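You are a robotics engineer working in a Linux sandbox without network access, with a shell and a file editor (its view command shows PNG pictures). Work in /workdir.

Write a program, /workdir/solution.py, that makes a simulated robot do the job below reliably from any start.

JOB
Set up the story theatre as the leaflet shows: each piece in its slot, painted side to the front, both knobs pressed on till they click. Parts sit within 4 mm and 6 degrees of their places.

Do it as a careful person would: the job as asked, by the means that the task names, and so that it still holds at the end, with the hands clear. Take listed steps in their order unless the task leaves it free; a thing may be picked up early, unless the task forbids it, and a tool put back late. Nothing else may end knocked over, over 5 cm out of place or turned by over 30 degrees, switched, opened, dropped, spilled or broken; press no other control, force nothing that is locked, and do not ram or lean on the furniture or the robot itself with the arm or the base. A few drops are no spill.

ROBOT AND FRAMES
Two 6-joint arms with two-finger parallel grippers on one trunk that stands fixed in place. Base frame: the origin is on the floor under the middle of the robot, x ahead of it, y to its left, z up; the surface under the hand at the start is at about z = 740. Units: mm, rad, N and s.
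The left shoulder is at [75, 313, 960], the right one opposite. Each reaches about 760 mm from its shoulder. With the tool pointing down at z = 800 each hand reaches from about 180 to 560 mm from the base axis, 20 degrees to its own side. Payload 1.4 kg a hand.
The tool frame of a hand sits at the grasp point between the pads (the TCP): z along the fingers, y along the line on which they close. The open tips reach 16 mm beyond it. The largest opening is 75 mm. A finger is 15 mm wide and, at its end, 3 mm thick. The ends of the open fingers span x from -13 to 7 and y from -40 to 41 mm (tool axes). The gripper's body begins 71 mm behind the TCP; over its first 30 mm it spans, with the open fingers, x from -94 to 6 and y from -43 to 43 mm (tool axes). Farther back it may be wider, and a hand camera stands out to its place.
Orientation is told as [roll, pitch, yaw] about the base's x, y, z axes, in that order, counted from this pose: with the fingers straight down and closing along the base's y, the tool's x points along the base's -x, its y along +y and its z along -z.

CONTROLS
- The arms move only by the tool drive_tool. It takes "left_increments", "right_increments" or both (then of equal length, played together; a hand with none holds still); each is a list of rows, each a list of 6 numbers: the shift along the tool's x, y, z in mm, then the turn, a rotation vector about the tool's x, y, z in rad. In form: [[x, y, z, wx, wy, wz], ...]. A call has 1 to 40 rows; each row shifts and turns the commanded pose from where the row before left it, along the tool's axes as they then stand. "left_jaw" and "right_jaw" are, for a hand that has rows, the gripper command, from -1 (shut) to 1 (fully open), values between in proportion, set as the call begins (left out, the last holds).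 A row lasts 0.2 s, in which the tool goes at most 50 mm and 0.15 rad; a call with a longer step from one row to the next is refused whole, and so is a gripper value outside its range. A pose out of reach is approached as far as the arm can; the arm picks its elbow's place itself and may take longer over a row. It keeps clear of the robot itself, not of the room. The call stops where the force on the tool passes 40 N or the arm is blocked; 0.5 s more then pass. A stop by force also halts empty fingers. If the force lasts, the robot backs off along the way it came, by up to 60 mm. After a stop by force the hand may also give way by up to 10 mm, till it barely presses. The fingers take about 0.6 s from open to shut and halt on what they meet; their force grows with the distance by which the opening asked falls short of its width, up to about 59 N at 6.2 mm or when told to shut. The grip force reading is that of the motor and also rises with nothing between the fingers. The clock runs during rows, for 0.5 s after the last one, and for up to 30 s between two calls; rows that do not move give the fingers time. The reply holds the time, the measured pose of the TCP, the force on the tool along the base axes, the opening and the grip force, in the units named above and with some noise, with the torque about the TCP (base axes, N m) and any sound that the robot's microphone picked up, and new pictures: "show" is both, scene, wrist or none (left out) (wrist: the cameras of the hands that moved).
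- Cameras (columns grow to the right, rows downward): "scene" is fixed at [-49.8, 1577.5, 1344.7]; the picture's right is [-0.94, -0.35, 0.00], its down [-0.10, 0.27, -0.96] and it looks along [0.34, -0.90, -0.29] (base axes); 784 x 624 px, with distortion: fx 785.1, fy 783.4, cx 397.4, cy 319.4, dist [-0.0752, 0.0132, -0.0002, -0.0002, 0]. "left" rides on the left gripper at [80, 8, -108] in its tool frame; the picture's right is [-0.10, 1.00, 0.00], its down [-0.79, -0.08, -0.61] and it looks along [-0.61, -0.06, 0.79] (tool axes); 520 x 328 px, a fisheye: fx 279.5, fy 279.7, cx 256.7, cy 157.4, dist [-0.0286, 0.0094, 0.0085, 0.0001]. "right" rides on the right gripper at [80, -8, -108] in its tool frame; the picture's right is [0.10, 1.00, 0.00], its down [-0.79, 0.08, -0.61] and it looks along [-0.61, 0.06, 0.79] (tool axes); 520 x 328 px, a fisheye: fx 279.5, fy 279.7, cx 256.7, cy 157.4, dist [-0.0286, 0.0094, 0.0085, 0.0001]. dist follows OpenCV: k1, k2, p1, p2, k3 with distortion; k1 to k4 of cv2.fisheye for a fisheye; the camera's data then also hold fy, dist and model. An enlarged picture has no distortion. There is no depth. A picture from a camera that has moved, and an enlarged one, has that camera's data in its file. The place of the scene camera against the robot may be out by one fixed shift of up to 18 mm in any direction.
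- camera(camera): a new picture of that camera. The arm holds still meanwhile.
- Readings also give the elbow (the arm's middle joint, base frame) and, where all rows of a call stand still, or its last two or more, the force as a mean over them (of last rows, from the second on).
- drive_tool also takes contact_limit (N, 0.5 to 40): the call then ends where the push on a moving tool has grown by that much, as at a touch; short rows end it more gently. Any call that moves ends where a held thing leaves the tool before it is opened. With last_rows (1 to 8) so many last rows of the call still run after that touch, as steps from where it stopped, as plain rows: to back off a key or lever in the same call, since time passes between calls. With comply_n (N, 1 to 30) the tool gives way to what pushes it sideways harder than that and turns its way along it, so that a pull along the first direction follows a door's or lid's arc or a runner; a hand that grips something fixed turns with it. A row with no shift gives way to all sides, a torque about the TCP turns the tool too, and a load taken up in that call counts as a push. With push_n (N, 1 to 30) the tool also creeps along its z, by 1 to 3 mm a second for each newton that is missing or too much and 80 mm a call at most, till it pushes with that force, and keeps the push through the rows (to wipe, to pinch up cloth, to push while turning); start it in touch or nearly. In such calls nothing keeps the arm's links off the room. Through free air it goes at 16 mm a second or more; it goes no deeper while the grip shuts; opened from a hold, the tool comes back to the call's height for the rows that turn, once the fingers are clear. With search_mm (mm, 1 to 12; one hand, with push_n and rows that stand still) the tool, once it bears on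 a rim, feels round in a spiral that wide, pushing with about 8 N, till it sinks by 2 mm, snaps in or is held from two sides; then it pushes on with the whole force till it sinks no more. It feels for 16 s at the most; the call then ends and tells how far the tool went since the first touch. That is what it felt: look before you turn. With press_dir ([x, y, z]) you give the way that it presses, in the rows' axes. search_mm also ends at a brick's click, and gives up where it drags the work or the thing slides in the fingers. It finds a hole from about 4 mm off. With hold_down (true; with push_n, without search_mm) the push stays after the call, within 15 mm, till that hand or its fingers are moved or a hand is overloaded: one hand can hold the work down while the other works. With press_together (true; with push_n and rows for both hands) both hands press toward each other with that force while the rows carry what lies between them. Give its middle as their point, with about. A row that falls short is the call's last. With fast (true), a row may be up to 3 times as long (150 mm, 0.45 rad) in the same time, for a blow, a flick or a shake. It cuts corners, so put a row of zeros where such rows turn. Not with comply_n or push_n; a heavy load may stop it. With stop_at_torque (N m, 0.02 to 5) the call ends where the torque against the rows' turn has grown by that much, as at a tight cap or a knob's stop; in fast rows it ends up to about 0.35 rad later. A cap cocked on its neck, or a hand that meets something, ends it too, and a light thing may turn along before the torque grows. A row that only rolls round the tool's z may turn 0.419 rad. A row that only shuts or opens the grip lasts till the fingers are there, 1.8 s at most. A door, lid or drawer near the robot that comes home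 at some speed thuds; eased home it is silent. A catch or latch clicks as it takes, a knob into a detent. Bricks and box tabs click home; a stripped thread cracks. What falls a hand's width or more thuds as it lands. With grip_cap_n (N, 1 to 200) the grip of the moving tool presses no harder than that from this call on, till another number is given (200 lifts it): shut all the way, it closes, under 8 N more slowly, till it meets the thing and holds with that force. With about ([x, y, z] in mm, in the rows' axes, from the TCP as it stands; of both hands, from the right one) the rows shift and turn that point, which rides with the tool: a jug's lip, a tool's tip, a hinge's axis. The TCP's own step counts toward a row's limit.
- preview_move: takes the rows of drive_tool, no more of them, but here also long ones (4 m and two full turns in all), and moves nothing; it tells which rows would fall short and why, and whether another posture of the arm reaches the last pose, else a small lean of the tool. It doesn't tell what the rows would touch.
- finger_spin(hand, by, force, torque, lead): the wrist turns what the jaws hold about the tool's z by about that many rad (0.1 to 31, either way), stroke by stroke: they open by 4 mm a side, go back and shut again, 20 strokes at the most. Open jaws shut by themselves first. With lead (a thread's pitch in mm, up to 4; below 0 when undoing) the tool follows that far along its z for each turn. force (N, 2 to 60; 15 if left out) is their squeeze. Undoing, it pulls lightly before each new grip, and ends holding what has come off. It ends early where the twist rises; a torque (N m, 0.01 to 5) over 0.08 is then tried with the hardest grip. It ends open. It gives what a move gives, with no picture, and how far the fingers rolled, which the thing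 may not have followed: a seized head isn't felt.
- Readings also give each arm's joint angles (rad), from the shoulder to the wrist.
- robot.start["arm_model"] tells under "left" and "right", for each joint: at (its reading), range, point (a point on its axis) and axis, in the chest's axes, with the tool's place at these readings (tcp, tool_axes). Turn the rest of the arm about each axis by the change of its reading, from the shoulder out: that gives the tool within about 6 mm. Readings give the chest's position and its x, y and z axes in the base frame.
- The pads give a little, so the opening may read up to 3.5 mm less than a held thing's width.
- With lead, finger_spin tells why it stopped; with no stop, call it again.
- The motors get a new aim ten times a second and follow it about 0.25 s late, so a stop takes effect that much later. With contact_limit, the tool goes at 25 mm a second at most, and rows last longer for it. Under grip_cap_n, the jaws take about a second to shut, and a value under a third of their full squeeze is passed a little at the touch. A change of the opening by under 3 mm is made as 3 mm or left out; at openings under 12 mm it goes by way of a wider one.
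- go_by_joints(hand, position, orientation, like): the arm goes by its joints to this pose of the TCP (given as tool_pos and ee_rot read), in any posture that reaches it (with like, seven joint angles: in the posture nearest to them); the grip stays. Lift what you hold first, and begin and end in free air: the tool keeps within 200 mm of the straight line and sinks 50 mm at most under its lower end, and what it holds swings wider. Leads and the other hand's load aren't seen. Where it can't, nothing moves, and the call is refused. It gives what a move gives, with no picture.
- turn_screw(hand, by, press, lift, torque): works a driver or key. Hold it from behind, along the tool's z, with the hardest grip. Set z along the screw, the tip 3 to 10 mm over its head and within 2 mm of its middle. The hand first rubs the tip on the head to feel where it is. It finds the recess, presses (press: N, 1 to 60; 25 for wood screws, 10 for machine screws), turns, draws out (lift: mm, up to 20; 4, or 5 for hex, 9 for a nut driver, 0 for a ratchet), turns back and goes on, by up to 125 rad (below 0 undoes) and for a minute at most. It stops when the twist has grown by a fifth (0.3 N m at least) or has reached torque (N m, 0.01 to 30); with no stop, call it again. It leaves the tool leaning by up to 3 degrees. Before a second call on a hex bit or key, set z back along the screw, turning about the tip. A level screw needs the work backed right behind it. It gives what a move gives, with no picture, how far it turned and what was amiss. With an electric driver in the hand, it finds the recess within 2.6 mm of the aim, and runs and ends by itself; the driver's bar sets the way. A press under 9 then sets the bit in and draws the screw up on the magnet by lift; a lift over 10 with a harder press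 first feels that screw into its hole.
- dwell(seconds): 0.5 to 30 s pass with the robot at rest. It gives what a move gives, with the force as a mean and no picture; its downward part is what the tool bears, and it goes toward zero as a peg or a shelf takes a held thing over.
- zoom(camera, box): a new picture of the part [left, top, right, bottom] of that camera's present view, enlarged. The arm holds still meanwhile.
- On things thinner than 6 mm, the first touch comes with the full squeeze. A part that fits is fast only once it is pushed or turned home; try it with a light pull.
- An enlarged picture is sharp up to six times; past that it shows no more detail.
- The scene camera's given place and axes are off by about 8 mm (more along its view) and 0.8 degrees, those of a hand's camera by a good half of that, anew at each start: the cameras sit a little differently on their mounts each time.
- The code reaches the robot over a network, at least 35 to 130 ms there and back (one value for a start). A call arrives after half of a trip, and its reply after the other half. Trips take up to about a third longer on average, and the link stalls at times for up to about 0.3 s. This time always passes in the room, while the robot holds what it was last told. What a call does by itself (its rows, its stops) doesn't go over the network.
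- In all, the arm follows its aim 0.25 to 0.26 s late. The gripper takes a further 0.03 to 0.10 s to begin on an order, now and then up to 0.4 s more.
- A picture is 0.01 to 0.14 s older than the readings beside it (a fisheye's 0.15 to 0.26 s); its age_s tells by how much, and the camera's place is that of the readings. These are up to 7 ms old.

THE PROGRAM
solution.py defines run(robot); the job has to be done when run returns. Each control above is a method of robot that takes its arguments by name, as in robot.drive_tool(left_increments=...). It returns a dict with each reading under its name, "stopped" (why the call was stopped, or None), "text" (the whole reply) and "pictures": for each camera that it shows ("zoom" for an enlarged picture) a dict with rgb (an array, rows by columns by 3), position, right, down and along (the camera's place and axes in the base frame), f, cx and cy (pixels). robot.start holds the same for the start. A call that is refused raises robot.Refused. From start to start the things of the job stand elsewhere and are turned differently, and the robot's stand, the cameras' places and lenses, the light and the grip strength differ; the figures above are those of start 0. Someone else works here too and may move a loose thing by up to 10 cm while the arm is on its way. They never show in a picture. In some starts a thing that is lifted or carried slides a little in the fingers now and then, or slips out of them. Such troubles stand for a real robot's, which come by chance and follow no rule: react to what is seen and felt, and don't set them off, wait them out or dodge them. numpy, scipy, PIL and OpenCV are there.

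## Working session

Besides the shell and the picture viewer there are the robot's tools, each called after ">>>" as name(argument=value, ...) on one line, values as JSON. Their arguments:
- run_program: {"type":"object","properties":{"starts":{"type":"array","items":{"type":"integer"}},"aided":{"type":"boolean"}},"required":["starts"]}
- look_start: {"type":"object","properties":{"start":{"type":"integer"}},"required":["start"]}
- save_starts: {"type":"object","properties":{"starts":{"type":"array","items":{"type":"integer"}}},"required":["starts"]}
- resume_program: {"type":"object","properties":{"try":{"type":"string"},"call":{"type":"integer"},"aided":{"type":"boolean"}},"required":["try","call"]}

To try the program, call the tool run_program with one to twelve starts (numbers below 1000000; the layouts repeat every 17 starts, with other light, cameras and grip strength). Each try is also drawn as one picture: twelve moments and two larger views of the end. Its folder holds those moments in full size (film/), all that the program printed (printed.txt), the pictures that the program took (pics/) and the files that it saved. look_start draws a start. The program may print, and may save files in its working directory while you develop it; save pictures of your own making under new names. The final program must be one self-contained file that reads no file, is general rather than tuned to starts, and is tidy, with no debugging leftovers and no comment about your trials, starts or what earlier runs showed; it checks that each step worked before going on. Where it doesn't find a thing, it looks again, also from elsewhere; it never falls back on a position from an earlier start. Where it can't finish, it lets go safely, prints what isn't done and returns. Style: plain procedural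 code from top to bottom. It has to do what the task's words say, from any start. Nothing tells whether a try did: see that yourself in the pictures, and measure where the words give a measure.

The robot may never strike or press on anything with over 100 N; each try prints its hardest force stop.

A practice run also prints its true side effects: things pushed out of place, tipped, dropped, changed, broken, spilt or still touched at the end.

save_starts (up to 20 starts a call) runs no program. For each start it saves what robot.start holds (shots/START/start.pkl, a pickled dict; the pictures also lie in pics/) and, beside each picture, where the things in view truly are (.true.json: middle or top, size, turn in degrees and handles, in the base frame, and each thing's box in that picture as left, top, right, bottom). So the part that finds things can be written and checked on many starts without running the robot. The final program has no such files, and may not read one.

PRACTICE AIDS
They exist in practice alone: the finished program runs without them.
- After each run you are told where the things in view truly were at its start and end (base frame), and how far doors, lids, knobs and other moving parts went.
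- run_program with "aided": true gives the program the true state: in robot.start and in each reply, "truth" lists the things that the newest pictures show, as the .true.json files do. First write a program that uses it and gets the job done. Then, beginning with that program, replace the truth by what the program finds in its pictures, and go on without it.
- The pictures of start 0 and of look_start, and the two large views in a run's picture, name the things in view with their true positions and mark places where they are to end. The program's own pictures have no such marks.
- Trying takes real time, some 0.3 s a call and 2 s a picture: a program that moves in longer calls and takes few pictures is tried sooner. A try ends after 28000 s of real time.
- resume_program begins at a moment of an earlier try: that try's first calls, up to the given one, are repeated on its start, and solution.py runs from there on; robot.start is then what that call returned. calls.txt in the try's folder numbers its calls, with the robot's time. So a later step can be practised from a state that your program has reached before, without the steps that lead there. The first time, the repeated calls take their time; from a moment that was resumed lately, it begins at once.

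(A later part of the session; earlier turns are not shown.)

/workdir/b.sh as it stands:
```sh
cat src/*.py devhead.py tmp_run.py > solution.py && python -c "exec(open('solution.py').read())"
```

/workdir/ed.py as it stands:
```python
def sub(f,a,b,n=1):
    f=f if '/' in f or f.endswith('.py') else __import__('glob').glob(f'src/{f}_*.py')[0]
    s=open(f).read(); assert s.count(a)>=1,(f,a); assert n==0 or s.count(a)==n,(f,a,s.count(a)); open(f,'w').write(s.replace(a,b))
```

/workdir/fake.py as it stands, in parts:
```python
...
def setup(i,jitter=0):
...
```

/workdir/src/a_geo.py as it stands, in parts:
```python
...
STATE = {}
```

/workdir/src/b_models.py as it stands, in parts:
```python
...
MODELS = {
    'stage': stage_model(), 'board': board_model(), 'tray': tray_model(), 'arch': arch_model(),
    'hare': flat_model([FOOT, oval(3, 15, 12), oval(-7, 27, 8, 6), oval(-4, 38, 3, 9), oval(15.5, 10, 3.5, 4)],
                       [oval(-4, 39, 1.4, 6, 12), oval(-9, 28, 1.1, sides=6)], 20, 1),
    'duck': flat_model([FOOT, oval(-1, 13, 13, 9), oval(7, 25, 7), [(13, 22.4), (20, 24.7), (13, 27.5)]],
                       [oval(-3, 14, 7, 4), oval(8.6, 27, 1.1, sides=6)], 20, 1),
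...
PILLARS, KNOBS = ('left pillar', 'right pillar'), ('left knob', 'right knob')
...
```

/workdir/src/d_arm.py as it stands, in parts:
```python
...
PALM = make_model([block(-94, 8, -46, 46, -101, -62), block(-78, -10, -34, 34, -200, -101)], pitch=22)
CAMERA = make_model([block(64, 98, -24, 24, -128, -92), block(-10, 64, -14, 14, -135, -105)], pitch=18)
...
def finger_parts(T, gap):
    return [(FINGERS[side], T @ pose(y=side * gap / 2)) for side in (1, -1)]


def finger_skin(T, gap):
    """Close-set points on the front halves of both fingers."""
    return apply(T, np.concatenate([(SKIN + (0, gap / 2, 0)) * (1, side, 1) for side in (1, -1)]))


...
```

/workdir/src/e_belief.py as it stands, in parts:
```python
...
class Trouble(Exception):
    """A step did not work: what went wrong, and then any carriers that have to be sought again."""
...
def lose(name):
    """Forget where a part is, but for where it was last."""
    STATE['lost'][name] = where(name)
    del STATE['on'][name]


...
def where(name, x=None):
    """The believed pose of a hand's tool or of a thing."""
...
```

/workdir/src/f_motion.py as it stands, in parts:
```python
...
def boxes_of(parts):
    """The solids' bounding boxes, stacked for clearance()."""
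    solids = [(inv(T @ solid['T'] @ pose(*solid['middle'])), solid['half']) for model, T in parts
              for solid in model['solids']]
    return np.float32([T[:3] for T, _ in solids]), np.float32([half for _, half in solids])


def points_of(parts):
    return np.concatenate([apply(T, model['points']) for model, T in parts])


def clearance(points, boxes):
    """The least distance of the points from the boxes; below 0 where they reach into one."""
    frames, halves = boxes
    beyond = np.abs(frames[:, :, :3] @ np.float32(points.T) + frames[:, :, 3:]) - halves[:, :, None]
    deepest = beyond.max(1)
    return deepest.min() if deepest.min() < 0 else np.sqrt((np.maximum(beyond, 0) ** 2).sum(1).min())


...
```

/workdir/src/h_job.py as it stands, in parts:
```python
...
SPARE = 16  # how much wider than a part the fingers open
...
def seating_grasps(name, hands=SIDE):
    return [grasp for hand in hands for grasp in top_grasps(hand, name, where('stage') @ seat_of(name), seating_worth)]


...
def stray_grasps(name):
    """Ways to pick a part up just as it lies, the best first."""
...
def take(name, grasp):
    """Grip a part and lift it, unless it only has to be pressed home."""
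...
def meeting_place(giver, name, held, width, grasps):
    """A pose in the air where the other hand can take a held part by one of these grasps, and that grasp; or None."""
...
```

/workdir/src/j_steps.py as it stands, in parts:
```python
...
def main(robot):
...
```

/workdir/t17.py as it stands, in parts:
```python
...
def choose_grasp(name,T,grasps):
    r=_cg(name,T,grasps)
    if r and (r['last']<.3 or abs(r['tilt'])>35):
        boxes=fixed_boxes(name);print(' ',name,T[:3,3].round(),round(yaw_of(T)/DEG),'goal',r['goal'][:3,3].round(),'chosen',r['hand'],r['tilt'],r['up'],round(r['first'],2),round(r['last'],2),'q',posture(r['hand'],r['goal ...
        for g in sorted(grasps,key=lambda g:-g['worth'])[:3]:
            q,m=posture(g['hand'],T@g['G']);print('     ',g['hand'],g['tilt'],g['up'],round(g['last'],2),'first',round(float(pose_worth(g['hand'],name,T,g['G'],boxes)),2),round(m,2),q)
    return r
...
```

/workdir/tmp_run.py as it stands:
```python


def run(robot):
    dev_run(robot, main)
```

```bash
cd /workdir && cat t17.py && cat t2.py && cat par.sh && cat fake.py | head -120
```

```text
exec(open('fake.py').read())
_cg=choose_grasp
def choose_grasp(name,T,grasps):
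    r=_cg(name,T,grasps)
    if r and (r['last']<.3 or abs(r['tilt'])>35):
        boxes=fixed_boxes(name);print(' ',name,T[:3,3].round(),round(yaw_of(T)/DEG),'goal',r['goal'][:3,3].round(),'chosen',r['hand'],r['tilt'],r['up'],round(r['first'],2),round(r['last'],2),'q',posture(r['hand'],r['goal']@r['G'])[0])
        for g in sorted(grasps,key=lambda g:-g['worth'])[:3]:
            q,m=posture(g['hand'],T@g['G']);print('     ',g['hand'],g['tilt'],g['up'],round(g['last'],2),'first',round(float(pose_worth(g['hand'],name,T,g['G'],boxes)),2),round(m,2),q)
    return r
def survey(): pass
for i in eval(sys.argv[1]):
    print(i);rb=setup(i);_sb=start_belief;start_belief=lambda r:None;main(rb);start_belief=_sb
exec(open('fake.py').read())
OUT=[]
def note(*a):
    if a[0]=='way': OUT.append(f'{a[1]}{a[3]:.0f}')
    if a[0]=='grasp' and (a[3][4]<.3 or abs(a[3][1])>35): OUT.append(f'{"".join(x[:2] for x in a[2].split())}:{a[1][0]}{a[3][1]}/{a[3][4]*100:.0f}')
    if a[0]=='meeting': OUT.append('MEET')
    if a[0]=='TROUBLE': OUT.append('XXX '+a[1])
    if a[0]=='SHORT': OUT.append('SHORT'+str((round(a[2],2),a[3],a[4])))
def survey(): pass
for i in eval(sys.argv[1]):
    rb=setup(i);t=time.time();OUT.clear()
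    _sb=start_belief;start_belief=lambda r:None;main(rb);start_belief=_sb
    print(i,' '.join(OUT),'|',rb.calls,rb.pics,round(rb.t),round(time.time()-t),flush=True)
export OMP_NUM_THREADS=1 OPENBLAS_NUM_THREADS=1
python3 $1 "range(0,17,2)" > /tmp/o0 2>&1 & python3 $1 "range(1,17,2)" > /tmp/o1 2>&1; wait; cat /tmp/o0 /tmp/o1 | sort -n -s
"""Kinematic stand-in for the robot: no vision, no physics. Tests the planners."""
exec(open('/workdir/dev.py').read())
import lay,sys,traceback
VERB=[0]
def note(*a):
    if VERB[0]: print('  ',*[np.round(x,2) if isinstance(x,float) else x for x in a if not isinstance(x,dict)])
def de(A,B): return dg(untwist(inv(A)@B))
def checkpoint(t): pass
def forces(h): return 0
class Fake:
    class Refused(Exception): pass
    def __init__(s,i):
        s.start=pickle.load(open(f'/workdir/shots/{i%17}/start.pkl','rb'));s.r={k:v for k,v in s.start.items() if k!='pictures'};s.calls=0;s.pics=0;s.t=0;s.short=0
    def drive_tool(s,**k):
        s.calls+=1;r=dict(s.r);r['stopped']=None
        for h in SIDE:
            if h+'_increments' in k:
                T=pose(*r[h+'_tool_pos'],*r[h+'_ee_rot'])@DOWN
                assert len(k[h+'_increments'])<=40
                for row in k[h+'_increments']:
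                    assert norm(row[:3])<=50 and norm(row[3:])<=.15,row
                    T=T@twist(np.array(row));s.t+=.2
                q,m=inverse(h,T)
                if m<0: s.short+=1;note('SHORT',h,m,q,[f.name for f in traceback.extract_stack()][-6:-3])
                sd=SIDE[h]
                r[h+'_tool_pos']=T[:3,3].tolist();r[h+'_ee_rot']=Rotation.from_matrix((T@inv(DOWN))[:3,:3]).as_euler('xyz').tolist()
                r[h+'_joint angles']=[-sd*q[0],q[1],0,q[2],q[3],sd*q[4]+np.pi/2,sd*q[5]]
                if h+'_jaw' in k:
                    g=(k[h+'_jaw']+1)*37.5;r[h+'_finger_gap']=g if g>0 else STATE['w']-.7 if STATE.get('mode')!='pinch' else r[h+'_finger_gap']-(SPARE if abs(r[h+'_finger_gap']-24)<.01 else 4.5)-.7
        s.r=r;return r
    def dwell(s,**k): return s.r
def look(hand,points=None):
    STATE['robot'].pics+=1;return dict(hand=hand)
def sight(*a,**k): return True
def sight_thing(*a,**k): return True
_ps=pinch_and_slide
def pinch_and_slide(*a,**k):
    STATE['mode']='pinch'
    try: return _ps(*a,**k)
    finally: STATE['mode']=None
def setup(i,jitter=0):
    rb=Fake(i);STATE.clear();start_belief(rb);rng=np.random.default_rng(i)
    T=lay.things(i%17);g=lambda n:[t for t in T if t['name']==n]
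    P=lambda t,z:pose(*t['centre'][:2],z,rz=t['yaw']*DEG)
    pl=sorted(g('stage pillar'),key=lambda t:-t['centre'][1])[0]
    W={'stage':P(g('theatre stage')[0],0),'board':P(g('meadow backdrop')[0],0)@pose(0,-115),'tray':P(pl,0)@pose(5,-70)}
    for n,X in W.items(): STATE['x'][AT[n]]=*X[:2,3],yaw_of(X);STATE['found'].add(n)
    for name,(_,_,_,x,y) in SLOTS.items(): STATE['on'][name]=('board',pose(x,y))
    STATE['on'].update(zip(PILLARS,[('tray',pose(x,70,14)) for x in (-5,75)]))
    for n,t in zip(('arch',*KNOBS),g('stage arch')+sorted(g('round knob'),key=lambda t:-t['centre'][1])):
        par,z=support_at(t['centre'][:2]);put(n,par,P(t,z))
    STATE['edge']=(min(apply(where(n),MODELS[n]['points'])[:,0].min() for n in (*CARRIERS,"arch"))-35,0)
    return rb
def plan_picture(ways=()):
    im=np.full((560,1300,3),255,np.uint8);f=lambda p:np.int32(np.c_[650-p[:,1],760-p[:,0]])
    def R(n,T,c): cv2.polylines(im,[f(apply(T,np.c_[box(MODELS[n]['low'][0],MODELS[n]['high'][0],MODELS[n]['low'][1],MODELS[n]['high'][1]),np.zeros(4)]))],True,c,2)
    for n,w in ways:
        for p in w[::4]: R(n,flat_pose(n,p),(0,200,0))
    for n in list(STATE['found'])+list(STATE['on']): R(n,where(n),(0,0,0))
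    cv2.line(im,(0,int(760-STATE['edge'][0])),(1300,int(760-STATE['edge'][0])),(0,0,255),2)
    return im

def press(hand,force,moves=(),rest=4,**o):
    name=riders(hand)[0]
    return drive(hand,[read_tool(hand)@T for T in moves],rest)
def fit_part(hand,name):
    if name in SLOTS or name in PILLARS: insert_tab(hand,name,0)
    slide(hand,tool_for(name,goal_of(name)))
    if name in KNOBS: STATE['clicked'].add(name)
def find_loose(view,name,least=0):
    T=where(name);p,z=support_at(T[:2,3]);put(name,p,pose(*T[:2,3],z,rz=yaw_of(T)));return True
_g0=grip
def grip(name,grasp):
    STATE['w']=grasp['width'];return _g0(name,grasp)
```

```bash
cd /workdir && cat src/d_arm.py src/f_motion.py
```

```text
# ---------------------------------------------------------------- the arms

SIDE = {'left': 1, 'right': -1}
OTHER = {'left': 'right', 'right': 'left'}
DOWN = pose(ry=np.pi)  # fingers straight down, closing along y
UPPER_ARM, FOREARM, FOREARM_BEND = 264.0, math.hypot(245, 60), math.atan2(245, 60)
# joints: azimuth, shoulder, elbow, wrist pitch, wrist swing, roll
LOWEST = np.array([-2.5, -1.536, 0.30, -1.536, -1.536, -2.059])
HIGHEST = np.array([2.5, 2.059, 3.054, 1.536, 1.536, 2.059])


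def link_poses(hand, q):
    """Shoulder, elbow, wrist pitch joint, wrist centre and tool."""
    shoulder = pose(60, 300 * SIDE[hand], 960, rz=q[0]) @ pose(20, ry=q[1])
    elbow = shoulder @ pose(z=UPPER_ARM, ry=q[2] - np.pi / 2)
    pitch = elbow @ pose(245, 0, 60, ry=q[3] - np.pi / 2)
    wrist = pitch @ pose(z=-74, rx=q[4])
    return shoulder, elbow, pitch, wrist, wrist @ pose(rz=q[5]) @ pose(-44, 0, -166.3, ry=np.pi)


def forward(hand, q):
    return link_poses(hand, q)[-1]


def inverse(hand, T):
    """The joints for a tool pose, and how far inside the arm's limits that is (rad, below 0: outside)."""
    wrist = apply(T, (-44, 0, -166.3)) - (60, 300 * SIDE[hand], 960)
    azimuth = math.atan2(wrist[1], wrist[0])
    own = pose(rz=-azimuth) @ T
    pitch, swing = math.atan2(-own[2, 2], own[0, 2]), math.asin(np.clip(own[1, 2], -1, 1))
    pitch = wrap(pitch - np.pi / 2) + np.pi / 2
    roll = yaw_of(pose(rx=swing, ry=pitch - np.pi / 2).T @ own @ DOWN)
    out, up = math.hypot(wrist[0], wrist[1]) - 20 - 74 * math.cos(pitch), wrist[2] + 74 * math.sin(pitch)
    span = math.hypot(out, up)
    bend = math.acos(np.clip((span**2 - UPPER_ARM**2 - FOREARM**2) / (2 * UPPER_ARM * FOREARM), -1, 1))
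    shoulder = math.atan2(out, up) - math.atan2(FOREARM * math.sin(bend), UPPER_ARM + FOREARM * math.cos(bend))
    elbow = bend + np.pi / 2 - FOREARM_BEND
    q = np.array([azimuth, shoulder, elbow, pitch + np.pi / 2 - shoulder - elbow, swing, roll])
    return q, min((q - LOWEST).min(), (HIGHEST - q).min(), (UPPER_ARM + FOREARM - span) / 100)


def finger_model(side):
    """One finger, its inner face at y = 0; its edges are the outline that the hand's own camera sees."""
    solids = [prism(outline, *sorted((-side * inner, -side * outer)), UPRIGHT) for outline, inner, outer in (
        ([(7, 16), (-7, 16), (-25, -4), (7, -4)], 0, 6.5), ([(7, -4), (-25, -4), (-47, -30), (7, -30)], 1, 16),
        ([(7, -30), (-47, -30), (-94, -70), (7, -70)], 2, 28))]
    line = np.array([(6.5, 24.1, -50), (6.5, 15.7, -30), (6.5, 7.3, -9), (6.5, 5.2, 4), (6.5, 2.9, 16), (6.5, 0, 16),
                     (-7.2, 0, 15.8), (-43.7, 1.85, -27)]) * (1, side, 1)
    rows = [row for a, b in zip(line, line[1:]) for row in edge_samples(a, b, (5, 0, -3), (5, 0, -3), pitch=1.5)]
    return make_model(solids, rows, 10)


FINGERS = {side: finger_model(side) for side in (1, -1)}
SKIN = np.concatenate([surface_points(solid, 3) for solid in FINGERS[1]['solids'][:2]])
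PALM = make_model([block(-94, 8, -46, 46, -101, -62), block(-78, -10, -34, 34, -200, -101)], pitch=22)
CAMERA = make_model([block(64, 98, -24, 24, -128, -92), block(-10, 64, -14, 14, -135, -105)], pitch=18)
LINKS = [make_model([block(*sizes)], pitch=45) for sizes in (
    (-45, 45, -45, 45, -40, 300), (-40, 285, -40, 40, -40, 100), (-40, 80, -40, 40, -110, 40))]


def finger_parts(T, gap):
    return [(FINGERS[side], T @ pose(y=side * gap / 2)) for side in (1, -1)]


def finger_skin(T, gap):
    """Close-set points on the front halves of both fingers."""
    return apply(T, np.concatenate([(SKIN + (0, gap / 2, 0)) * (1, side, 1) for side in (1, -1)]))


def arm_parts(hand, q, gap):
    """The arm as (model, pose) pairs, the camera first."""
    *links, _, T = link_poses(hand, q)
    return [(CAMERA, T), (PALM, T)] + finger_parts(T, gap) + list(zip(LINKS, links))


def read_gap(hand):
    return STATE['reply'][hand + '_finger_gap']


def read_tool(hand):
    reply = STATE['reply']
    return pose(*reply[hand + '_tool_pos'], *reply[hand + '_ee_rot']) @ DOWN


def read_joints(hand):
    a, s = STATE['reply'][hand + '_joint angles'], SIDE[hand]
    return np.array([-s * a[0], a[1], a[3], a[4], s * (a[5] - np.pi / 2), s * a[6]])


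# ---------------------------------------------------------------- moving

TABLE = 740
LEVERS = np.array([500, 450, 350, 280, 220, 130])  # about how far the hand sweeps for a rad of each joint
ROOM = make_model([block(150, 1000, -900, 900, 700, TABLE), block(-150, 135, -420, 420, 800, 895),
                   block(-150, 10, -80, 80, 895, 1700), block(700, 900, -900, 900, TABLE, 1100),
                   block(0, 125, 240, 360, 895, 1100), block(0, 125, -360, -240, 895, 1100)], pitch=500)


def boxes_of(parts):
    """The solids' bounding boxes, stacked for clearance()."""
    solids = [(inv(T @ solid['T'] @ pose(*solid['middle'])), solid['half']) for model, T in parts
              for solid in model['solids']]
    return np.float32([T[:3] for T, _ in solids]), np.float32([half for _, half in solids])


def points_of(parts):
    return np.concatenate([apply(T, model['points']) for model, T in parts])


def clearance(points, boxes):
    """The least distance of the points from the boxes; below 0 where they reach into one."""
    frames, halves = boxes
    beyond = np.abs(frames[:, :, :3] @ np.float32(points.T) + frames[:, :, 3:]) - halves[:, :, None]
    deepest = beyond.max(1)
    return deepest.min() if deepest.min() < 0 else np.sqrt((np.maximum(beyond, 0) ** 2).sum(1).min())


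def obstacles(hand, without=()):
    return boxes_of(things(riders(hand) + list(without)) + robot_parts(OTHER[hand]) + [(ROOM, np.eye(4))])


def arm_points(hand, q, gap=None, load=()):
    """Surface points of the arm beyond the elbow, and of what it holds."""
    parts = arm_parts(hand, q, read_gap(hand) if gap is None else gap)
    return points_of(parts[:4] + parts[5:] + [(model, parts[0][1] @ local) for model, local in load])


def posture(hand, T):
    """The true joints for a true tool pose, and how far inside the limits that is."""
    q, margin = inverse(hand, T)
    read = q - joint_errors(hand)
    return q, min(margin, (read - LOWEST).min(), (HIGHEST - read).min())


def to_read(hand, T):
    """What the arm reads when its tool is truly at T."""
    return inv(correction(hand, inverse(hand, T)[0] - joint_errors(hand))) @ T


def drive(hand, path, rest=4, jaw=None, **options):
    """Go through these poses (as the arm reads them) and stand still for some rows."""
    poses = [read_tool(hand)] + list(path)
    rows = [untwist(inv(a) @ b).tolist() for a, b in zip(poses, poses[1:])] + [[0.0] * 6] * rest
    if jaw is not None:
        options[hand + '_jaw'] = float(np.clip(jaw / 37.5 - 1, -1, 1))
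    for first in range(0, len(rows), 40):
        reply = call('drive_tool', **{hand + '_increments': rows[first:first + 40]}, **options)
        if reply['stopped']:
            break
    return reply


def line_to(hand, T, step):
    """Poses, as the arm reads them, along the straight way to the true pose T."""
    start, end = read_tool(hand), to_read(hand, T)
    distance, angle = gap_between(start, end)
    count = int(max(distance, angle * 300) / step) + 1
    return [blend(start, end, i / count) for i in range(1, count + 1)]


def slide(hand, T, step=12, **options):
    return drive(hand, line_to(hand, T, step), **options)


def settle(hand, T, within=1.0, tries=4):
    """Take up what the soft joints have left of a move."""
    for _ in range(tries):
        distance, angle = gap_between(where(hand), T)
        if max(distance, angle * 100) < within:
            break
        slide(hand, T)


def set_jaw(hand, opening, **options):
    return drive(hand, [], 4, opening, **options)


def shortest_way(start, goal, scatter, room_at, margin):
    """Postures to the goal among scattered ones, with this much room on the way; None if none are found.

    Near a cramped start or goal less room will do."""
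    ends = [(end, 0.8 * min(room_at(end), 25) - 0.5) for end in (start, goal)]

    def free(point):
        return room_at(point) > min([margin] + [room + margin / 180 * norm((point - end) * LEVERS) for end, room in ends])

    def passable(a, b):
        count = int(norm((b - a) * LEVERS) / 15) + 2
        return all(free(a + (b - a) * (i + 0.5) / count) for i in np.random.default_rng(0).permutation(count))

    nodes, checked = [start, goal], {}
    for effort in range(5):
        nodes += [point for point in scatter(effort) if free(point)] if effort else []
        cost = norm((np.array(nodes)[:, None] - nodes) * LEVERS) + 60
        for _ in range(150):
            for pair in (pair for pair, good in checked.items() if not good):
                cost[pair] = cost[pair[::-1]] = np.inf
            before, chain = dijkstra(cost, indices=1, return_predecessors=True)[1], [0]
            while chain[-1] != 1 and before[chain[-1]] >= 0:
                chain.append(before[chain[-1]])
            if chain[-1] != 1:
                break
            for pair in zip(chain, chain[1:]):
                if pair not in checked:
                    checked[pair] = passable(nodes[pair[0]], nodes[pair[1]])
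                if not checked[pair]:
                    break
            else:
                return [nodes[i] for i in chain[1:]]
    return None


def route(hand, goal):
    """Joint waypoints that keep the arm and its load clear of everything."""
    start, boxes, load, random = true_joints(hand), obstacles(hand), group(hand), np.random.default_rng(0)

    def scatter(effort):
        lifted = [posture(hand, shifted(T, random.normal(0, 0.15 * effort * up, 3) + up * way))[0]
                  for T in (forward(hand, start), forward(hand, goal)) for way in (np.eye(3)[2], -T[:3, 2])
                  for up in range(20, 200, 15)]
        between = start + (goal - start) * random.uniform(-0.1, 1.1, (100, 1)) - (0, 0.2, 0, 0, 0, 0)
        postures = lifted + list(between + random.normal(0, 0.1 * effort, (100, 6)))
        return [q for q in postures if (q - LOWEST).min() > 0.08 and (HIGHEST - q).min() > 0.08 and
                np.allclose(inverse(hand, forward(hand, q))[0], q, atol=0.01)]

    def room_at(q):
        return clearance(arm_points(hand, q, load=load), boxes)

    return shortest_way(start, goal, scatter, room_at, 18) or shortest_way(start, goal, scatter, room_at, 5)


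def park(hand):
    travel(hand, pose(270, 400 * SIDE[hand], 1010) @ DOWN, 30)


def make_room(hand, poses, room=25):
    """Park the other arm if it is empty and in the way of this one at any of these tool poses."""
    other = boxes_of(robot_parts(OTHER[hand]))
    if not riders(OTHER[hand]) and min(
            clearance(arm_points(hand, posture(hand, T)[0], load=group(hand)), other) for T in poses) < room:
        park(OTHER[hand])


def travel(hand, T, within=3.0, jaw=None):
    """Bring the tool to a true pose through free air."""
    goal, margin = posture(hand, T)
    way = route(hand, goal) if margin > 0 else None
    if way is None:
        raise Trouble(f'the {hand} hand has no clear way')
    for q in way:
        a, b = read_joints(hand), q - joint_errors(hand)
        fine = [forward(hand, a + (b - a) * share) for share in np.linspace(0, 1, 21)]
        count = int(max(max(d / 28, turn / 0.09) for d, turn in map(gap_between, fine, fine[1:])) * 20) + 1
        reply = drive(hand, [forward(hand, a + (b - a) * i / count) for i in range(1, count + 1)], jaw=jaw)
        if reply['stopped']:
            raise Trouble(f'the {hand} arm was stopped on its way', *sorted(STATE['found']))
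        settle(hand, forward(hand, q), within if q is way[-1] else 10, 2)


def press(hand, force, moves=(), rest=4, **options):
    """Push straight down with this force, while the tool goes through poses given in its present frame."""
    down = (where(hand)[:3, :3].T @ (0, 0, -1)).tolist()
    return drive(hand, [read_tool(hand) @ T for T in moves], rest, push_n=force, press_dir=down, **options)
```

```bash
cd /workdir && export OMP_NUM_THREADS=1 && python3 t17.py "[11]" 2>&1 | cut -c1-230
```

```text
11
  backdrop [490. 428. 756.] -85 goal [461. 122. 762.] chosen left -18 0.0 0.19 0.13 q [-0.39  0.67  1.45  0.9  -0.29 -1.17]
      left -24 0.0 0.18 first -1.0 0.19 [ 0.36  0.85  1.17  1.25 -0.4  -1.87]
      left -42 12.0 0.27 first -1.0 -0.03 [ 0.47  1.03  0.88  1.56 -0.67 -2.07]
      left -18 0.0 0.13 first 0.19 0.24 [ 0.32  0.81  1.23  1.18 -0.31 -1.82]
  left pillar [ 599. -220.  760.] -104 goal [345. 244. 762.] chosen right -48 0.0 0.45 0.22 q [1.   0.92 1.14 0.32 0.42 0.41]
      left -12 0.0 0.4 first -1.0 -2.21 [-0.77  1.37  0.24  1.42 -0.18 -1.03]
      left -12 0.0 0.38 first -1.0 -2.17 [-0.76  1.37  0.24  1.35  0.1   0.51]
      left -12 0.0 0.38 first -1.0 -2.36 [-0.77  1.38  0.24  1.7  -0.1  -2.63]
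  left knob [ 464. -186.  746.] -104 goal [345. 244. 903.] chosen left -42 3.0 0.38 0.39 q [ 0.08 -0.17  2.29  0.66 -0.65 -1.  ]
      left -12 0.0 0.39 first -1.0 -0.88 [-0.88  1.49  0.24  1.22 -0.08 -0.4 ]
      left -12 0.0 0.39 first -1.0 -0.87 [-0.88  1.49  0.24  1.21  0.02  0.11]
      left -12 0.0 0.39 first -1.0 -0.91 [-0.88  1.49  0.24  1.29 -0.17 -0.92]
The theatre is set up.
```

```bash
cd /workdir && python3 - <<'E'
from ed import sub
sub('j',"""    grasps = seating_grasps(name)
    grasp = choose_grasp(name, where(name), grasps)
    if STATE""","""    grasps = [grasp for grasp in seating_grasps(name) if grasp['last'] > 0.25 or name not in PILLARS]
    grasp = choose_grasp(name, where(name), grasps)
    if STATE""")
E
sh b.sh && export OMP_NUM_THREADS=1 && python3 t2.py "[11,4]" 2>&1 | cut -c1-330
```

```text
Traceback (most recent call last):
  File "/workdir/t2.py", line 12, in <module>
    _sb=start_belief;start_belief=lambda r:None;main(rb);start_belief=_sb
                                                ~~~~^^^^
  File "/workdir/src/j_steps.py", line 137, in main
    problem = problem or install_all(parts, left)
                         ~~~~~~~~~~~^^^^^^^^^^^^^
  File "/workdir/src/j_steps.py", line 123, in install_all
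    problems[name] = attempt(install, name)
                     ~~~~~~~^^^^^^^^^^^^^^^
  File "/workdir/src/j_steps.py", line 105, in attempt
    step(*arguments)
    ~~~~^^^^^^^^^^^^
  File "/workdir/src/j_steps.py", line 70, in install
    seek_part(name)
    ~~~~~~~~~^^^^^^
  File "/workdir/src/g_find.py", line 298, in seek_part
    if len(close) > 1 and find_fallen(close, name, near, 120):
                          ~~~~~~~~~~~^^^^^^^^^^^^^^^^^^^^^^^^
  File "/workdir/src/g_find.py", line 225, in find_fallen
    view['new'] = new_edges(refresh(view))
                            ~~~~~~~^^^^^^
  File "/workdir/src/e_belief.py", line 127, in refresh
    view['T'] = camera_pose(view)
                ~~~~~~~~~~~^^^^^^
  File "/workdir/src/e_belief.py", line 76, in camera_pose
    return correction(view['hand'], view['joints'], x) @ view['read'] @ twist(x[AT[view['hand'], 'camera']])
                                    ~~~~^^^^^^^^^^
KeyError: 'joints'
```

```bash
cd /workdir && cat > t18.py <<'E'
exec(open('fake.py').read())
def note(*a):
    if a[0] in('TROUBLE','meeting','SHORT') or a[0]=='grasp' and 'pillar' in a[2]: print(a)
def survey(): pass
for i in eval(sys.argv[1]):
    print(i);rb=setup(i);_sb=start_belief;start_belief=lambda r:None
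    try: main(rb)
    except KeyError: print('KEYERR')
    start_belief=_sb
E
export OMP_NUM_THREADS=1 && python3 t18.py "[11]" 2>&1 | cut -c1-230
```

```text
11
('TROUBLE', 'the left pillar cannot be handed over')
KEYERR
```

```bash
cd /workdir && cat > t19.py <<'E'
exec(open('fake.py').read())
def survey(): pass
def take_as_it_lies(name,grasps=()):
    s=stray_grasps(name);print(len(s),len(grasps),{g['hand'] for g in grasps})
    for g in s[:60]:
        print(g['hand'],g['G'][:3,3].round(),g['G'][:3,2].round(2),round(g['worth'],2),bool(meeting_place(g['hand'],name,g['G'],g['width'],grasps)))
    print(MODELS[name]['low'],MODELS[name]['high'])
    sys.exit()
rb=setup(11);start_belief=lambda r:None;main(rb)
E
export OMP_NUM_THREADS=1 && python3 t19.py 2>&1 | cut -c1-230 | head -50
```

```text
5 116 {'left'}
right [-0. -4. 69.] [ 0.    0.5  -0.87] 0.68 False
right [-0. -8. 48.] [ 0.    0.71 -0.71] 0.61 False
right [-0. -6. 68.] [ 0.    0.71 -0.71] 0.61 False
right [-0. -7. 66.] [ 0.    0.87 -0.5 ] 0.55 False
right [-0. -7. 44.] [ 0.    0.87 -0.5 ] 0.51 False
[-11. -11. -12.] [ 11.  11. 150.]
```

```bash
cd /workdir && python3 - <<'E'
from ed import sub
sub('h',"""def meeting_place(giver, name, held, width, grasps):""","""def hands_apart(held, width, grasp):
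    \"\"\"Whether both hands can hold a part at once and open round it without touching each other.\"\"\"
    hands = [(held, width), (grasp['G'], grasp['width'])]
    skins = [np.r_[finger_skin(G, gap), finger_skin(G, gap + SPARE)] for G, gap in hands]
    parts = [[(PALM, G), (CAMERA, G)] + finger_parts(G, gap + SPARE) for G, gap in hands]
    return min(clearance(points_of(own), boxes_of(other[:2])) for own, other in zip(parts, parts[::-1])) > 12 and \\
        KDTree(skins[0]).query(skins[1], distance_upper_bound=6)[0].min() > 5


def meeting_place(giver, name, held, width, grasps):""")
sub('h',"""    fingers = KDTree(np.r_[finger_skin(held, width), finger_skin(held, width + SPARE)])
    grasps = [grasp for grasp in sorted(grasps, key=lambda grasp: -grasp['worth']) if grasp['hand'] == taker and all(
        fingers.query(finger_skin(grasp['G'], grasp['width'] + spare))[0].min() > 5 for spare in (0, SPARE))][:12]
""","""    grasps = [grasp for grasp in sorted(grasps, key=lambda grasp: -grasp['worth'])
              if grasp['hand'] == taker and hands_apart(held, width, grasp)][:12]
""")
E
sh b.sh; export OMP_NUM_THREADS=1 && time python3 t19.py 2>&1 | cut -c1-230 | head -50
```

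```text
5 116 {'left'}
right [-0. -4. 69.] [ 0.    0.5  -0.87] 0.68 False
right [-0. -8. 48.] [ 0.    0.71 -0.71] 0.61 False
right [-0. -6. 68.] [ 0.    0.71 -0.71] 0.61 False
right [-0. -7. 66.] [ 0.    0.87 -0.5 ] 0.55 False
right [-0. -7. 44.] [ 0.    0.87 -0.5 ] 0.51 True
[-11. -11. -12.] [ 11.  11. 150.]
real	0m13.348s
user	0m13.300s
sys	0m0.048s
```

```bash
cd /workdir && python3 - <<'E'
from ed import sub
sub('h',"""def take_as_it_lies(name, grasps=()):
    \"\"\"Pick a part up in any way; if it can be, so that the other hand can take it over by one of these grasps.\"\"\"
    strays = stray_grasps(name)
    if not strays:
        lose(name)
        raise Trouble(f'the {name} is out of reach')
    take(name, next((stray for stray in strays[:60]
                     if meeting_place(stray['hand'], name, stray['G'], stray['width'], grasps)), strays[0]))
""","""def take_as_it_lies(name, grasps=(), otherwise=None):
    \"\"\"Pick a part up so that the other hand can take it over by one of these grasps; failing that, in any way.\"\"\"
    strays = stray_grasps(name)
    if not strays and not otherwise:
        lose(name)
        raise Trouble(f'the {name} is out of reach')
    passable = (stray for stray in strays[:60] if meeting_place(stray['hand'], name, stray['G'], stray['width'], grasps))
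    take(name, next(passable, otherwise or strays[0]))
""")
sub('h',"for z in (15, 40, 62) for turn","for z in (15, 28, 40, 51, 62) for turn")
sub('j',"""    grasps = [grasp for grasp in seating_grasps(name) if grasp['last'] > 0.25 or name not in PILLARS]
""","""    grasps = seating_grasps(name)
""")
sub('j',"""    if grasp:
        take(name, grasp)
    else:
        take_as_it_lies(name, grasps)
""","""    if not grasp or name in PILLARS and grasp['last'] < 0.25:
        take_as_it_lies(name, grasps, grasp)
    else:
        take(name, grasp)
""")
E
sh b.sh; export OMP_NUM_THREADS=1 && time python3 t18.py "[11]" 2>&1 | cut -c1-230 | head -50; cat src/g_find.py
```

```text
11
('grasp', 'right', 'left pillar', [np.float64(0.08), -48, 0.0, 0.45, np.float64(0.22)])
('meeting', array([ 330.46,  -17.06, 1055.98,  -30.75,  -46.86,  -39.12]), 18, 24.0, np.float64(0.3905199234088395))
('grasp', 'right', 'right pillar', [np.float64(0.34), -24, 0.0, 0.45, np.float64(0.39)])
The theatre is set up.


# ---------------------------------------------------------------- finding things

COLOURS = {'table': (0.05, 0.14), 'wall': (-0.03, -0.02), 'green': (-0.22, -0.52), 'wood': (0.22, -0.42),
           'cream': (0.06, -0.18), 'blue': (-0.55, 0.55), 'yellow': (0.22, -1.5), 'red': (1.3, -0.3),
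           'leaf': (-0.5, -1.2), 'sky': (-0.22, 0.1)}  # log(red / green), log(blue / green)
# how far a fallen part may be tipped about its x axis, in degrees
TUMBLES = {**dict.fromkeys(SLOTS, (0, 25, 50, 70, 90, 105, -25, -50, -70, -90, -105)), 'arch': (0, 90),
           **dict.fromkeys(PILLARS, (0, 40, 60, 77, 90, 103)), **dict.fromkeys(KNOBS, (0, 90))}
CELL, CORNER = 4, np.array([100, -760])  # the plan of the table: mm a cell, and its first cell


def colour_classes(view):
    """Each pixel's nearest colour, as its place in COLOURS; -1 where it is too dark to tell."""
    if 'classes' not in view:
        rgb = cv2.GaussianBlur(view['rgb'].astype(np.float32), (0, 0), 0.8) + 8
        chroma = np.log(rgb[..., ::2] / rgb[..., 1:2])
        classes = norm(chroma[:, :, None] - np.float32(list(COLOURS.values()))).argmin(2)
        view['classes'] = np.where((rgb.max(2) < 85) & (norm(chroma) < 0.45), -1, classes)
    return view['classes']


def plan_of(view, height):
    """The colours that the view shows on a level plane, as a mask for each."""
    cells = CORNER + CELL * np.stack(np.meshgrid(np.arange(180), np.arange(380)), 2)
    uv = pixels(view, np.dstack([cells, np.full(cells.shape[:2], height)]))
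    seen = in_picture(view, uv)
    u, v = np.int32(uv * seen[..., None] + 0.5).transpose(2, 0, 1)
    classes = np.where(seen, colour_classes(view)[v, u], -1)
    return {colour: np.float32(classes == i) for i, colour in enumerate(COLOURS)}


def likely_places(view, colour, height, size, count=2):
    """Poses where a rectangle of this colour, with another colour round it, fits the view best."""
    plan = plan_of(view, height)
    evidence = 2 * plan[colour] - sum(plan.values())
    reach = int(norm(size) / 2 / CELL) + 6
    offsets = CELL * np.stack(np.meshgrid(*[np.arange(-reach, reach + 1)] * 2), 2)
    turns, scores = np.arange(0, np.pi, 5 * DEG), []
    for turn in turns:
        beyond = (np.abs(offsets @ pose(rz=turn)[:2, :2]) - np.array(size) / 2).max(2)
        body, ring = np.float32(beyond < 0), np.float32((beyond > 4) & (beyond < 20))
        scores.append(cv2.filter2D(0.6 * evidence + 0.4 * plan[colour], -1, body / body.sum(), borderType=0) +
                      cv2.filter2D(0.5 * plan['table'] - plan[colour], -1, ring / ring.sum(), borderType=0))
    scores, places = np.array(scores), []
    for _ in range(count):
        k, row, column = np.unravel_index(scores.argmax(), scores.shape)
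        if scores[k, row, column] > 0.35:
            places.append(pose(*(CORNER + CELL * np.array([column, row])), height, rz=turns[k]))
        scores[:, max(row - 10, 0):row + 11, max(column - 10, 0):column + 11] = -1
    return places


def find_carrier(view, name):
    """Seek the stage, the board or the tray anywhere in this view."""
    model, at, trials = MODELS[name], AT[name], []
    colour = {'stage': 'green', 'board': 'wood', 'tray': 'cream'}[name]
    for T in likely_places(view, colour, CARRIERS[name], (model['high'] - model['low'])[:2], 1):
        for turn in np.arange(0, 2 * np.pi, np.pi if name == 'stage' else np.pi / 2):
            x, P = STATE['x'].copy(), STATE['P'].copy()
            x[at] = *T[:2, 3], yaw_of(T) + turn
            P[at], P[:, at] = 0, 0
            P[at, at] = np.diag([500, 500, 2.0]) ** 2
            trials.append(trial_fit(view, name, group(name), [], x, P, slack(8, 8, 8, 2.5, 2.5, 3)))
    share, x, P = max(trials, key=lambda trial: trial[0], default=(0, None, None))
    note('find', view, name, [round(t[0], 2) for t in trials])
    if share > 0.55:
        STATE.update(x=x, P=P)
        STATE['found'].add(name)
    refresh(view)
    return share > 0.55


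def visible(view, points, scene):
    """Which points the view's camera has in sight."""
    eye = view['T'][:3, 3]
    nearer = points + 2 * (eye - points) / norm(eye - points)[:, None]
    return in_picture(view, pixels(view, points), 8) & ~hidden(eye, nearer, scene)


def viewpoint(hand, points, distance, toward=(0, 0, 1), keep_off=(), seed=0):
    """A tool pose from which this hand's camera sees the points, if it can be from that side and distance."""
    random, middle, now = np.random.default_rng(seed), points.mean(0), true_joints(hand)
    lens, toward, poses, options = STATE['lens'][hand], np.array(toward) / norm(toward), [where(hand)], []
    for way in toward + random.normal(0, 0.6, (2500, 3)):
        sight_line = pose(rx=random.uniform(-0.25, 0.25), ry=-random.uniform(0.17, 0.42))
        T = pose(ry=math.atan2(norm(way[:2]), way[2]), rz=math.atan2(way[1], way[0])) @ \
            pose(z=distance * random.uniform(0.95, 1.5) ** 2, rz=random.uniform(-np.pi, np.pi)) @ DOWN @ sight_line.T
        poses.append(shifted(T @ pose(*-lens['seat'][:3, 3]), middle))
    for T in poses:
        q, margin = posture(hand, T)
        way = apply(T, lens['seat'][:3, 3]) - middle
        aside = 1 - (T[:3, :3] @ lens['seat'][:3, 2]) @ -way / norm(way)
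        if margin > 0.1 and way[2] > 0.25 * norm(way) and abs(T[1, 3]) < 600:
            options.append((way @ toward / norm(way) - 0.7 * abs(math.log(norm(way) / distance)) - aside -
                            0.06 * norm(q - now) + 0.08 * (T is poses[0]), q, T))
    boxes = boxes_of(things(riders(hand)) + robot_parts(OTHER[hand]) + list(keep_off) + [(ROOM, np.eye(4))])
    scene, best = things() + robot_parts(OTHER[hand]), []
    for score, q, T in sorted(options, key=lambda option: -option[0]):
        if len(best) < 25 and clearance(arm_points(hand, q, load=group(hand)), boxes) > 35:
            seen = visible(dict(lens, T=T @ lens['seat']), points, scene + arm_parts(hand, q, read_gap(hand))[1:4])
            best.append((score + 1.5 * seen.mean(), T))
    if not best:
        raise Trouble(f'no place for the {hand} camera')
    return max(best, key=lambda option: option[0])[1]


def lookouts(hand):
    """Tool poses high over the table that differ in every joint."""
    s = SIDE[hand]
    return [pose(x, s * y, 1010, s * roll * DEG, -tilt * DEG, s * yaw * DEG) @ DOWN for x, y, roll, tilt, yaw in (
        (300, 330, 0, 15, 0), (330, 170, 0, 10, -50), (340, 260, -15, 0, 55), (290, 400, 0, 3, -10),
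        (380, 120, -10, 20, -20), (390, 420, 0, 20, 10))]


def find_table_edge(view):
    """The line x = a + b y along the table's near edge, if this view shows enough of it."""
    plan = plan_of(view, TABLE)
    table = cv2.erode(plan['table'], np.ones((3, 3), np.uint8))
    rows = np.flatnonzero(table.any(1))
    first = table[rows].argmax(1)
    y, x = CORNER[1] + CELL * rows, CORNER[0] + CELL * (first - 2)
    keep = (np.abs(y) < 400) & (x < 420) & (plan['wood'][rows, np.maximum(first - 5, 0)] > 0)
    if keep.sum() > 40:
        slope, offset = theilslopes(x[keep], y[keep], method='joint')[:2]
        STATE['edge'] = offset, slope


def inside_table(points):
    """How far the points lie behind the table's near edge."""
    return points[..., 0] - STATE['edge'][0] - STATE['edge'][1] * points[..., 1]


def support_at(xy):
    """The carrier or the table under a point, and the height of its top; a carrier's very rim doesn't count."""
    for name in STATE['found']:
        if (np.abs(apply(inv(where(name)), (*xy, 0))[:2]) < MODELS[name]['high'][:2] - 4).all():
            return name, CARRIERS[name]
    return 'table', TABLE


def loose_fit(view, name, guess, spread):
    """Fit the arch or a knob, standing near a guess; gives how well its edges and its colour are met, and the pose."""
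    guess = pose(*guess[:2, 3], support_at(guess[:2, 3])[1], rz=yaw_of(guess))
    T, share, _ = fit([view], group(name), guess, slack(*spread, 0.7, 0.3, 0.3, 3), things([name]))
    model = MODELS[name]
    body = apply(T, 0.85 * model['points'] + 0.15 * (model['low'] + model['high']) / 2)
    seen = visible(view, body, things([name]) + placed(view['robot'], view['T']))
    u, v = np.int32(pixels(view, body[seen]) + 0.5).T
    coloured = np.sum(colour_classes(view)[v, u] == list(COLOURS).index(LOOSE[name])) / max(seen.sum(), 0.6 * len(body))
    note('loose', view, name, share, coloured, seen.mean(), T[:3, 3])
    return share * min(coloured / 0.4, 1), T


def find_loose(view, name, least=0.6):
    """Seek the arch or a knob, standing upright, where it was and then anywhere in this view."""
    refresh(view)
    found = [loose_fit(view, name, where(name), (3, 3))] if name in STATE['on'] else []
    if not found or found[0][0] < 0.8:
        mask = cv2.morphologyEx(np.uint8(plan_of(view, 760)[LOOSE[name]]), cv2.MORPH_CLOSE, np.ones((3, 3), np.uint8))
        count, labels = cv2.connectedComponents(mask)
        for label in range(1, count):
            cells = np.float32(CORNER + CELL * np.argwhere(labels == label)[:, ::-1])
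            middle, size, turn = cv2.minAreaRect(cells)
            if (150 < max(size) < 330 and min(size) < 90) if name == 'arch' else (8 < min(size) and max(size) < 50):
                guess = pose(*middle, rz=(turn + 90 * (size[1] > size[0])) * DEG)
                found.append(loose_fit(view, name, guess, (8 + max(270 - max(size), 0) / 2 * (name == 'arch'), 8)))
    others = [where(other) for other in KNOBS if other != name and other in STATE['on']]
    found = [(share, T) for share, T in found if share > least and all(gap_between(T, other)[0] > 15 for other in others)]
    if found:
        T = max(found, key=lambda option: option[0])[1]
        put(name, support_at(T[:2, 3])[0], T)
    return bool(found)


def sight_carriers(view):
    return [name for name in sorted(STATE['found']) if sight(view, name)]


def new_edges(view):
    """For each of eight directions, how near each pixel is to an edge that no known thing accounts for."""
    eye, size = view['T'][:3, 3], view['f'] / 300
    covered, known = np.zeros((2, *view['rgb'].shape[:2]), np.uint8)
    for model, T in things(CARRIERS) + placed(view['robot'], view['T']):
        for solid in model['solids']:
            corners = apply(T @ solid['T'], [(*xy, z) for xy in solid['polygon'] for z in solid['span']])
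            if ((corners - eye) @ view['T'][:3, 2]).min() > 20:
                cv2.fillConvexPoly(covered, cv2.convexHull(np.int32(pixels(view, corners))), 1)
    for name in STATE['found']:
        for u, v in np.int32(pixels(view, apply(where(name), MODELS[name]['edges'][:, :3]))):
            cv2.circle(known, (u, v), round(2.3 * size), 1, -1)
    covered = cv2.dilate(covered, np.ones((int(3 * size), int(3 * size)), np.uint8))
    nearness = 1 / (1 + (distances_from_edges(view['rgb'], (covered | known) == 0) / (2.5 * size)) ** 2)
    return np.where(covered > 0, np.float32(0.3), nearness)


def edge_evidence(views, name, T, shifts):
    """How well a part at T, moved by each of the shifts, lies on new edges."""
    total = np.zeros(len(shifts))
    for view in views:
        rows = seen_edges(view, group(name), T, [], 60)
        if len(rows):
            uv = pixels(view, np.float32(apply(T, rows[:, :3]) + shifts[:, None]))
            inner = in_picture(view, uv)
            u, v = np.int32(uv * inner[..., None] + 0.5).transpose(2, 0, 1)
            total += np.where(inner, view['new'][direction_of(edge_motion(view, T, rows)[1]), v, u], 0.2).mean(1)
    return total / len(views)


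def at_rest(name, T):
    """A seen pose made to lie level and on what is under it, if it nearly does."""
    model, up = MODELS[name], T[2, :3]
    middle = pose(*(model['low'] + model['high']) / 2)
    if np.abs(up).max() > math.cos(5 * DEG):
        T = T @ middle @ twist(np.r_[0, 0, 0, np.cross(np.round(up), up)]) @ inv(middle)
    above = min(point[2] - support_at(point[:2])[1] for point in apply(T, model['points']))
    return shifted(T, (0, 0, -above * (abs(above) < 5)))


def find_fallen(views, name, near, reach):
    """Seek a part that may lie or lean in any way round a point."""
    model, guesses, found = MODELS[name], [], []
    for view in views:
        view['new'] = new_edges(refresh(view))
    middle, steps = (model['low'] + model['high']) / 2, np.arange(-reach, reach, 4)
    spots = np.array([(x, y, support_at(near + (x, y))[1] - TABLE) for x in steps for y in steps if math.hypot(x, y) < reach])
    for tilt in TUMBLES[name]:
        for yaw in np.linspace(0, 2 * np.pi, int(norm(model['high'] - middle) * 0.7) + 12, endpoint=False):
            T = pose(*near, rx=tilt * DEG, rz=yaw) @ pose(*-middle)
            T[2, 3] += TABLE - apply(T, model['points'])[:, 2].min()
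            scores = edge_evidence(views, name, T, spots)
            guesses.append((scores.max(), shifted(T, spots[scores.argmax()])))
    guesses += [(1, where(carrier) @ local) for carrier, local in [('stage', seat_of(name)), *[HOMES.get(name)] * (name in HOMES)]]
    tried = []
    for _, guess in sorted(guesses, key=lambda guess: -guess[0]):
        if len(tried) < 12 and all(gap_between(guess, T)[0] > 12 or gap_between(guess, T)[1] > 0.3 for T in tried):
            tried.append(guess)
            T = guess
            for size in (1, 0.4):
                T, share, _ = fit(views, group(name), T, spread_about_middle(name, 3, 3, 3, 9, 9, 9) * size**2, things())
            found.append((share * edge_evidence(views, name, T, np.zeros((1, 3)))[0], T))
            note('  guess', round(share, 2), round(found[-1][0], 2), dg(untwist(T)))
    score, T = max(found, key=lambda option: option[0])
    note('fallen', name, score, T[:3, 3], T[2, :3])
    if score > 0.35:
        put(name, support_at(apply(T, middle)[:2])[0], at_rest(name, T))
        STATE['fallen'].add(name)
    return score > 0.35


def ring_round(point, radius):
    return np.c_[oval(*point, radius, sides=12), np.full(12, TABLE + 25)]


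def search_views(near):
    """Pictures of the table round a point, if one is given, and then of all of it, from the empty hands."""
    hands = sorted((hand for hand in SIDE if not riders(hand)), key=lambda hand: near is not None and near[1] * SIDE[hand] < 0)
    places = [] if near is None else [(hands[0], 0), (hands[0], 1), (hands[-1], 2)]
    for hand, index in places + [(hand, index) for index in (3, 7, 6, 8, 4, 5) for hand in hands]:
        try:
            if index < 3:
                toward = ((-0.1, 0.3, 1), (-0.2, -0.4, 1), (-0.6, 0, 1))[index]
                T = viewpoint(hand, ring_round(near, 90), 310, toward, seed=index + 3 * STATE['troubles'])
            else:
                T = lookouts(hand)[index - 3]
            make_room(hand, [T])
            travel(hand, T, 30)
        except Trouble:
            continue
        yield look(hand)


def seek_carrier(name):
    """Look from one place after another till a carrier is found."""
    for view in search_views(where(name)[:2, 3] if name in STATE['found'] else None):
        for other in sorted(STATE['found'] - {name}):
            sight(view, other)
        if name in STATE['found'] and sight(view, name) or find_carrier(view, name):
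            return
    raise Trouble(f'the {name} is nowhere to be seen')


def seek_part(name):
    """Look from one place after another till a lost part is found: first round where it was last, then farther."""
    if name in STATE['on']:
        return
    checkpoint('seek ' + name)
    near, close, wide = STATE['lost'][name][:2, 3], [], []
    STATE['fallen'].discard(name)
    for view in search_views(near):
        sight_carriers(view)
        wide.append(view)
        if name in LOOSE and find_loose(view, name, 0.7):
            return
        if len(wide) <= 3:
            close.append(look(view['hand'], ring_round(near, 140)))
            if len(close) > 1 and find_fallen(close, name, near, 120):
                return
        if len(wide) in (3, 7) and find_fallen(wide[-3:], name, near, 280):
            return
    raise Trouble(f'the {name} is nowhere to be seen')


def survey():
    """Find everything, and learn the arms' errors by seeing the carriers from several postures."""
    STATE['on'].update(HOMES)
    seen_fingers = {hand: sight_fingers(look(hand)) for hand in SIDE}
    for hand, own in (('left', 'board'), ('right', 'tray')):
        for index, T in enumerate(lookouts(hand)[:4]):
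            make_room(hand, [T])
            travel(hand, T, 30)
            view = look(hand)
            seen_fingers[hand] = seen_fingers[hand] or sight_fingers(view)
            for name in (own, 'stage'):
                if name not in STATE['found'] or not sight(view, name):
                    find_carrier(view, name)
            if index and own in STATE['found']:
                find_table_edge(view)
            for name in LOOSE if 'tray' in STATE['found'] else ():
                find_loose(view, name)
    for name in CARRIERS:
        if name not in STATE['found']:
            seek_carrier(name)
    for name in LOOSE:
        STATE['lost'][name] = where('tray') @ pose(y=-40)
        seek_part(name)
    STATE.setdefault('edge', (points_of(things())[:, 0].min() - 10, 0))
    note(STATE['edge'], {n: dg(untwist(where(n)))[[0, 1, 5]].round() for n in (*CARRIERS, 'arch', *KNOBS)})
real	0m20.346s
user	0m20.289s
sys	0m0.046s
```

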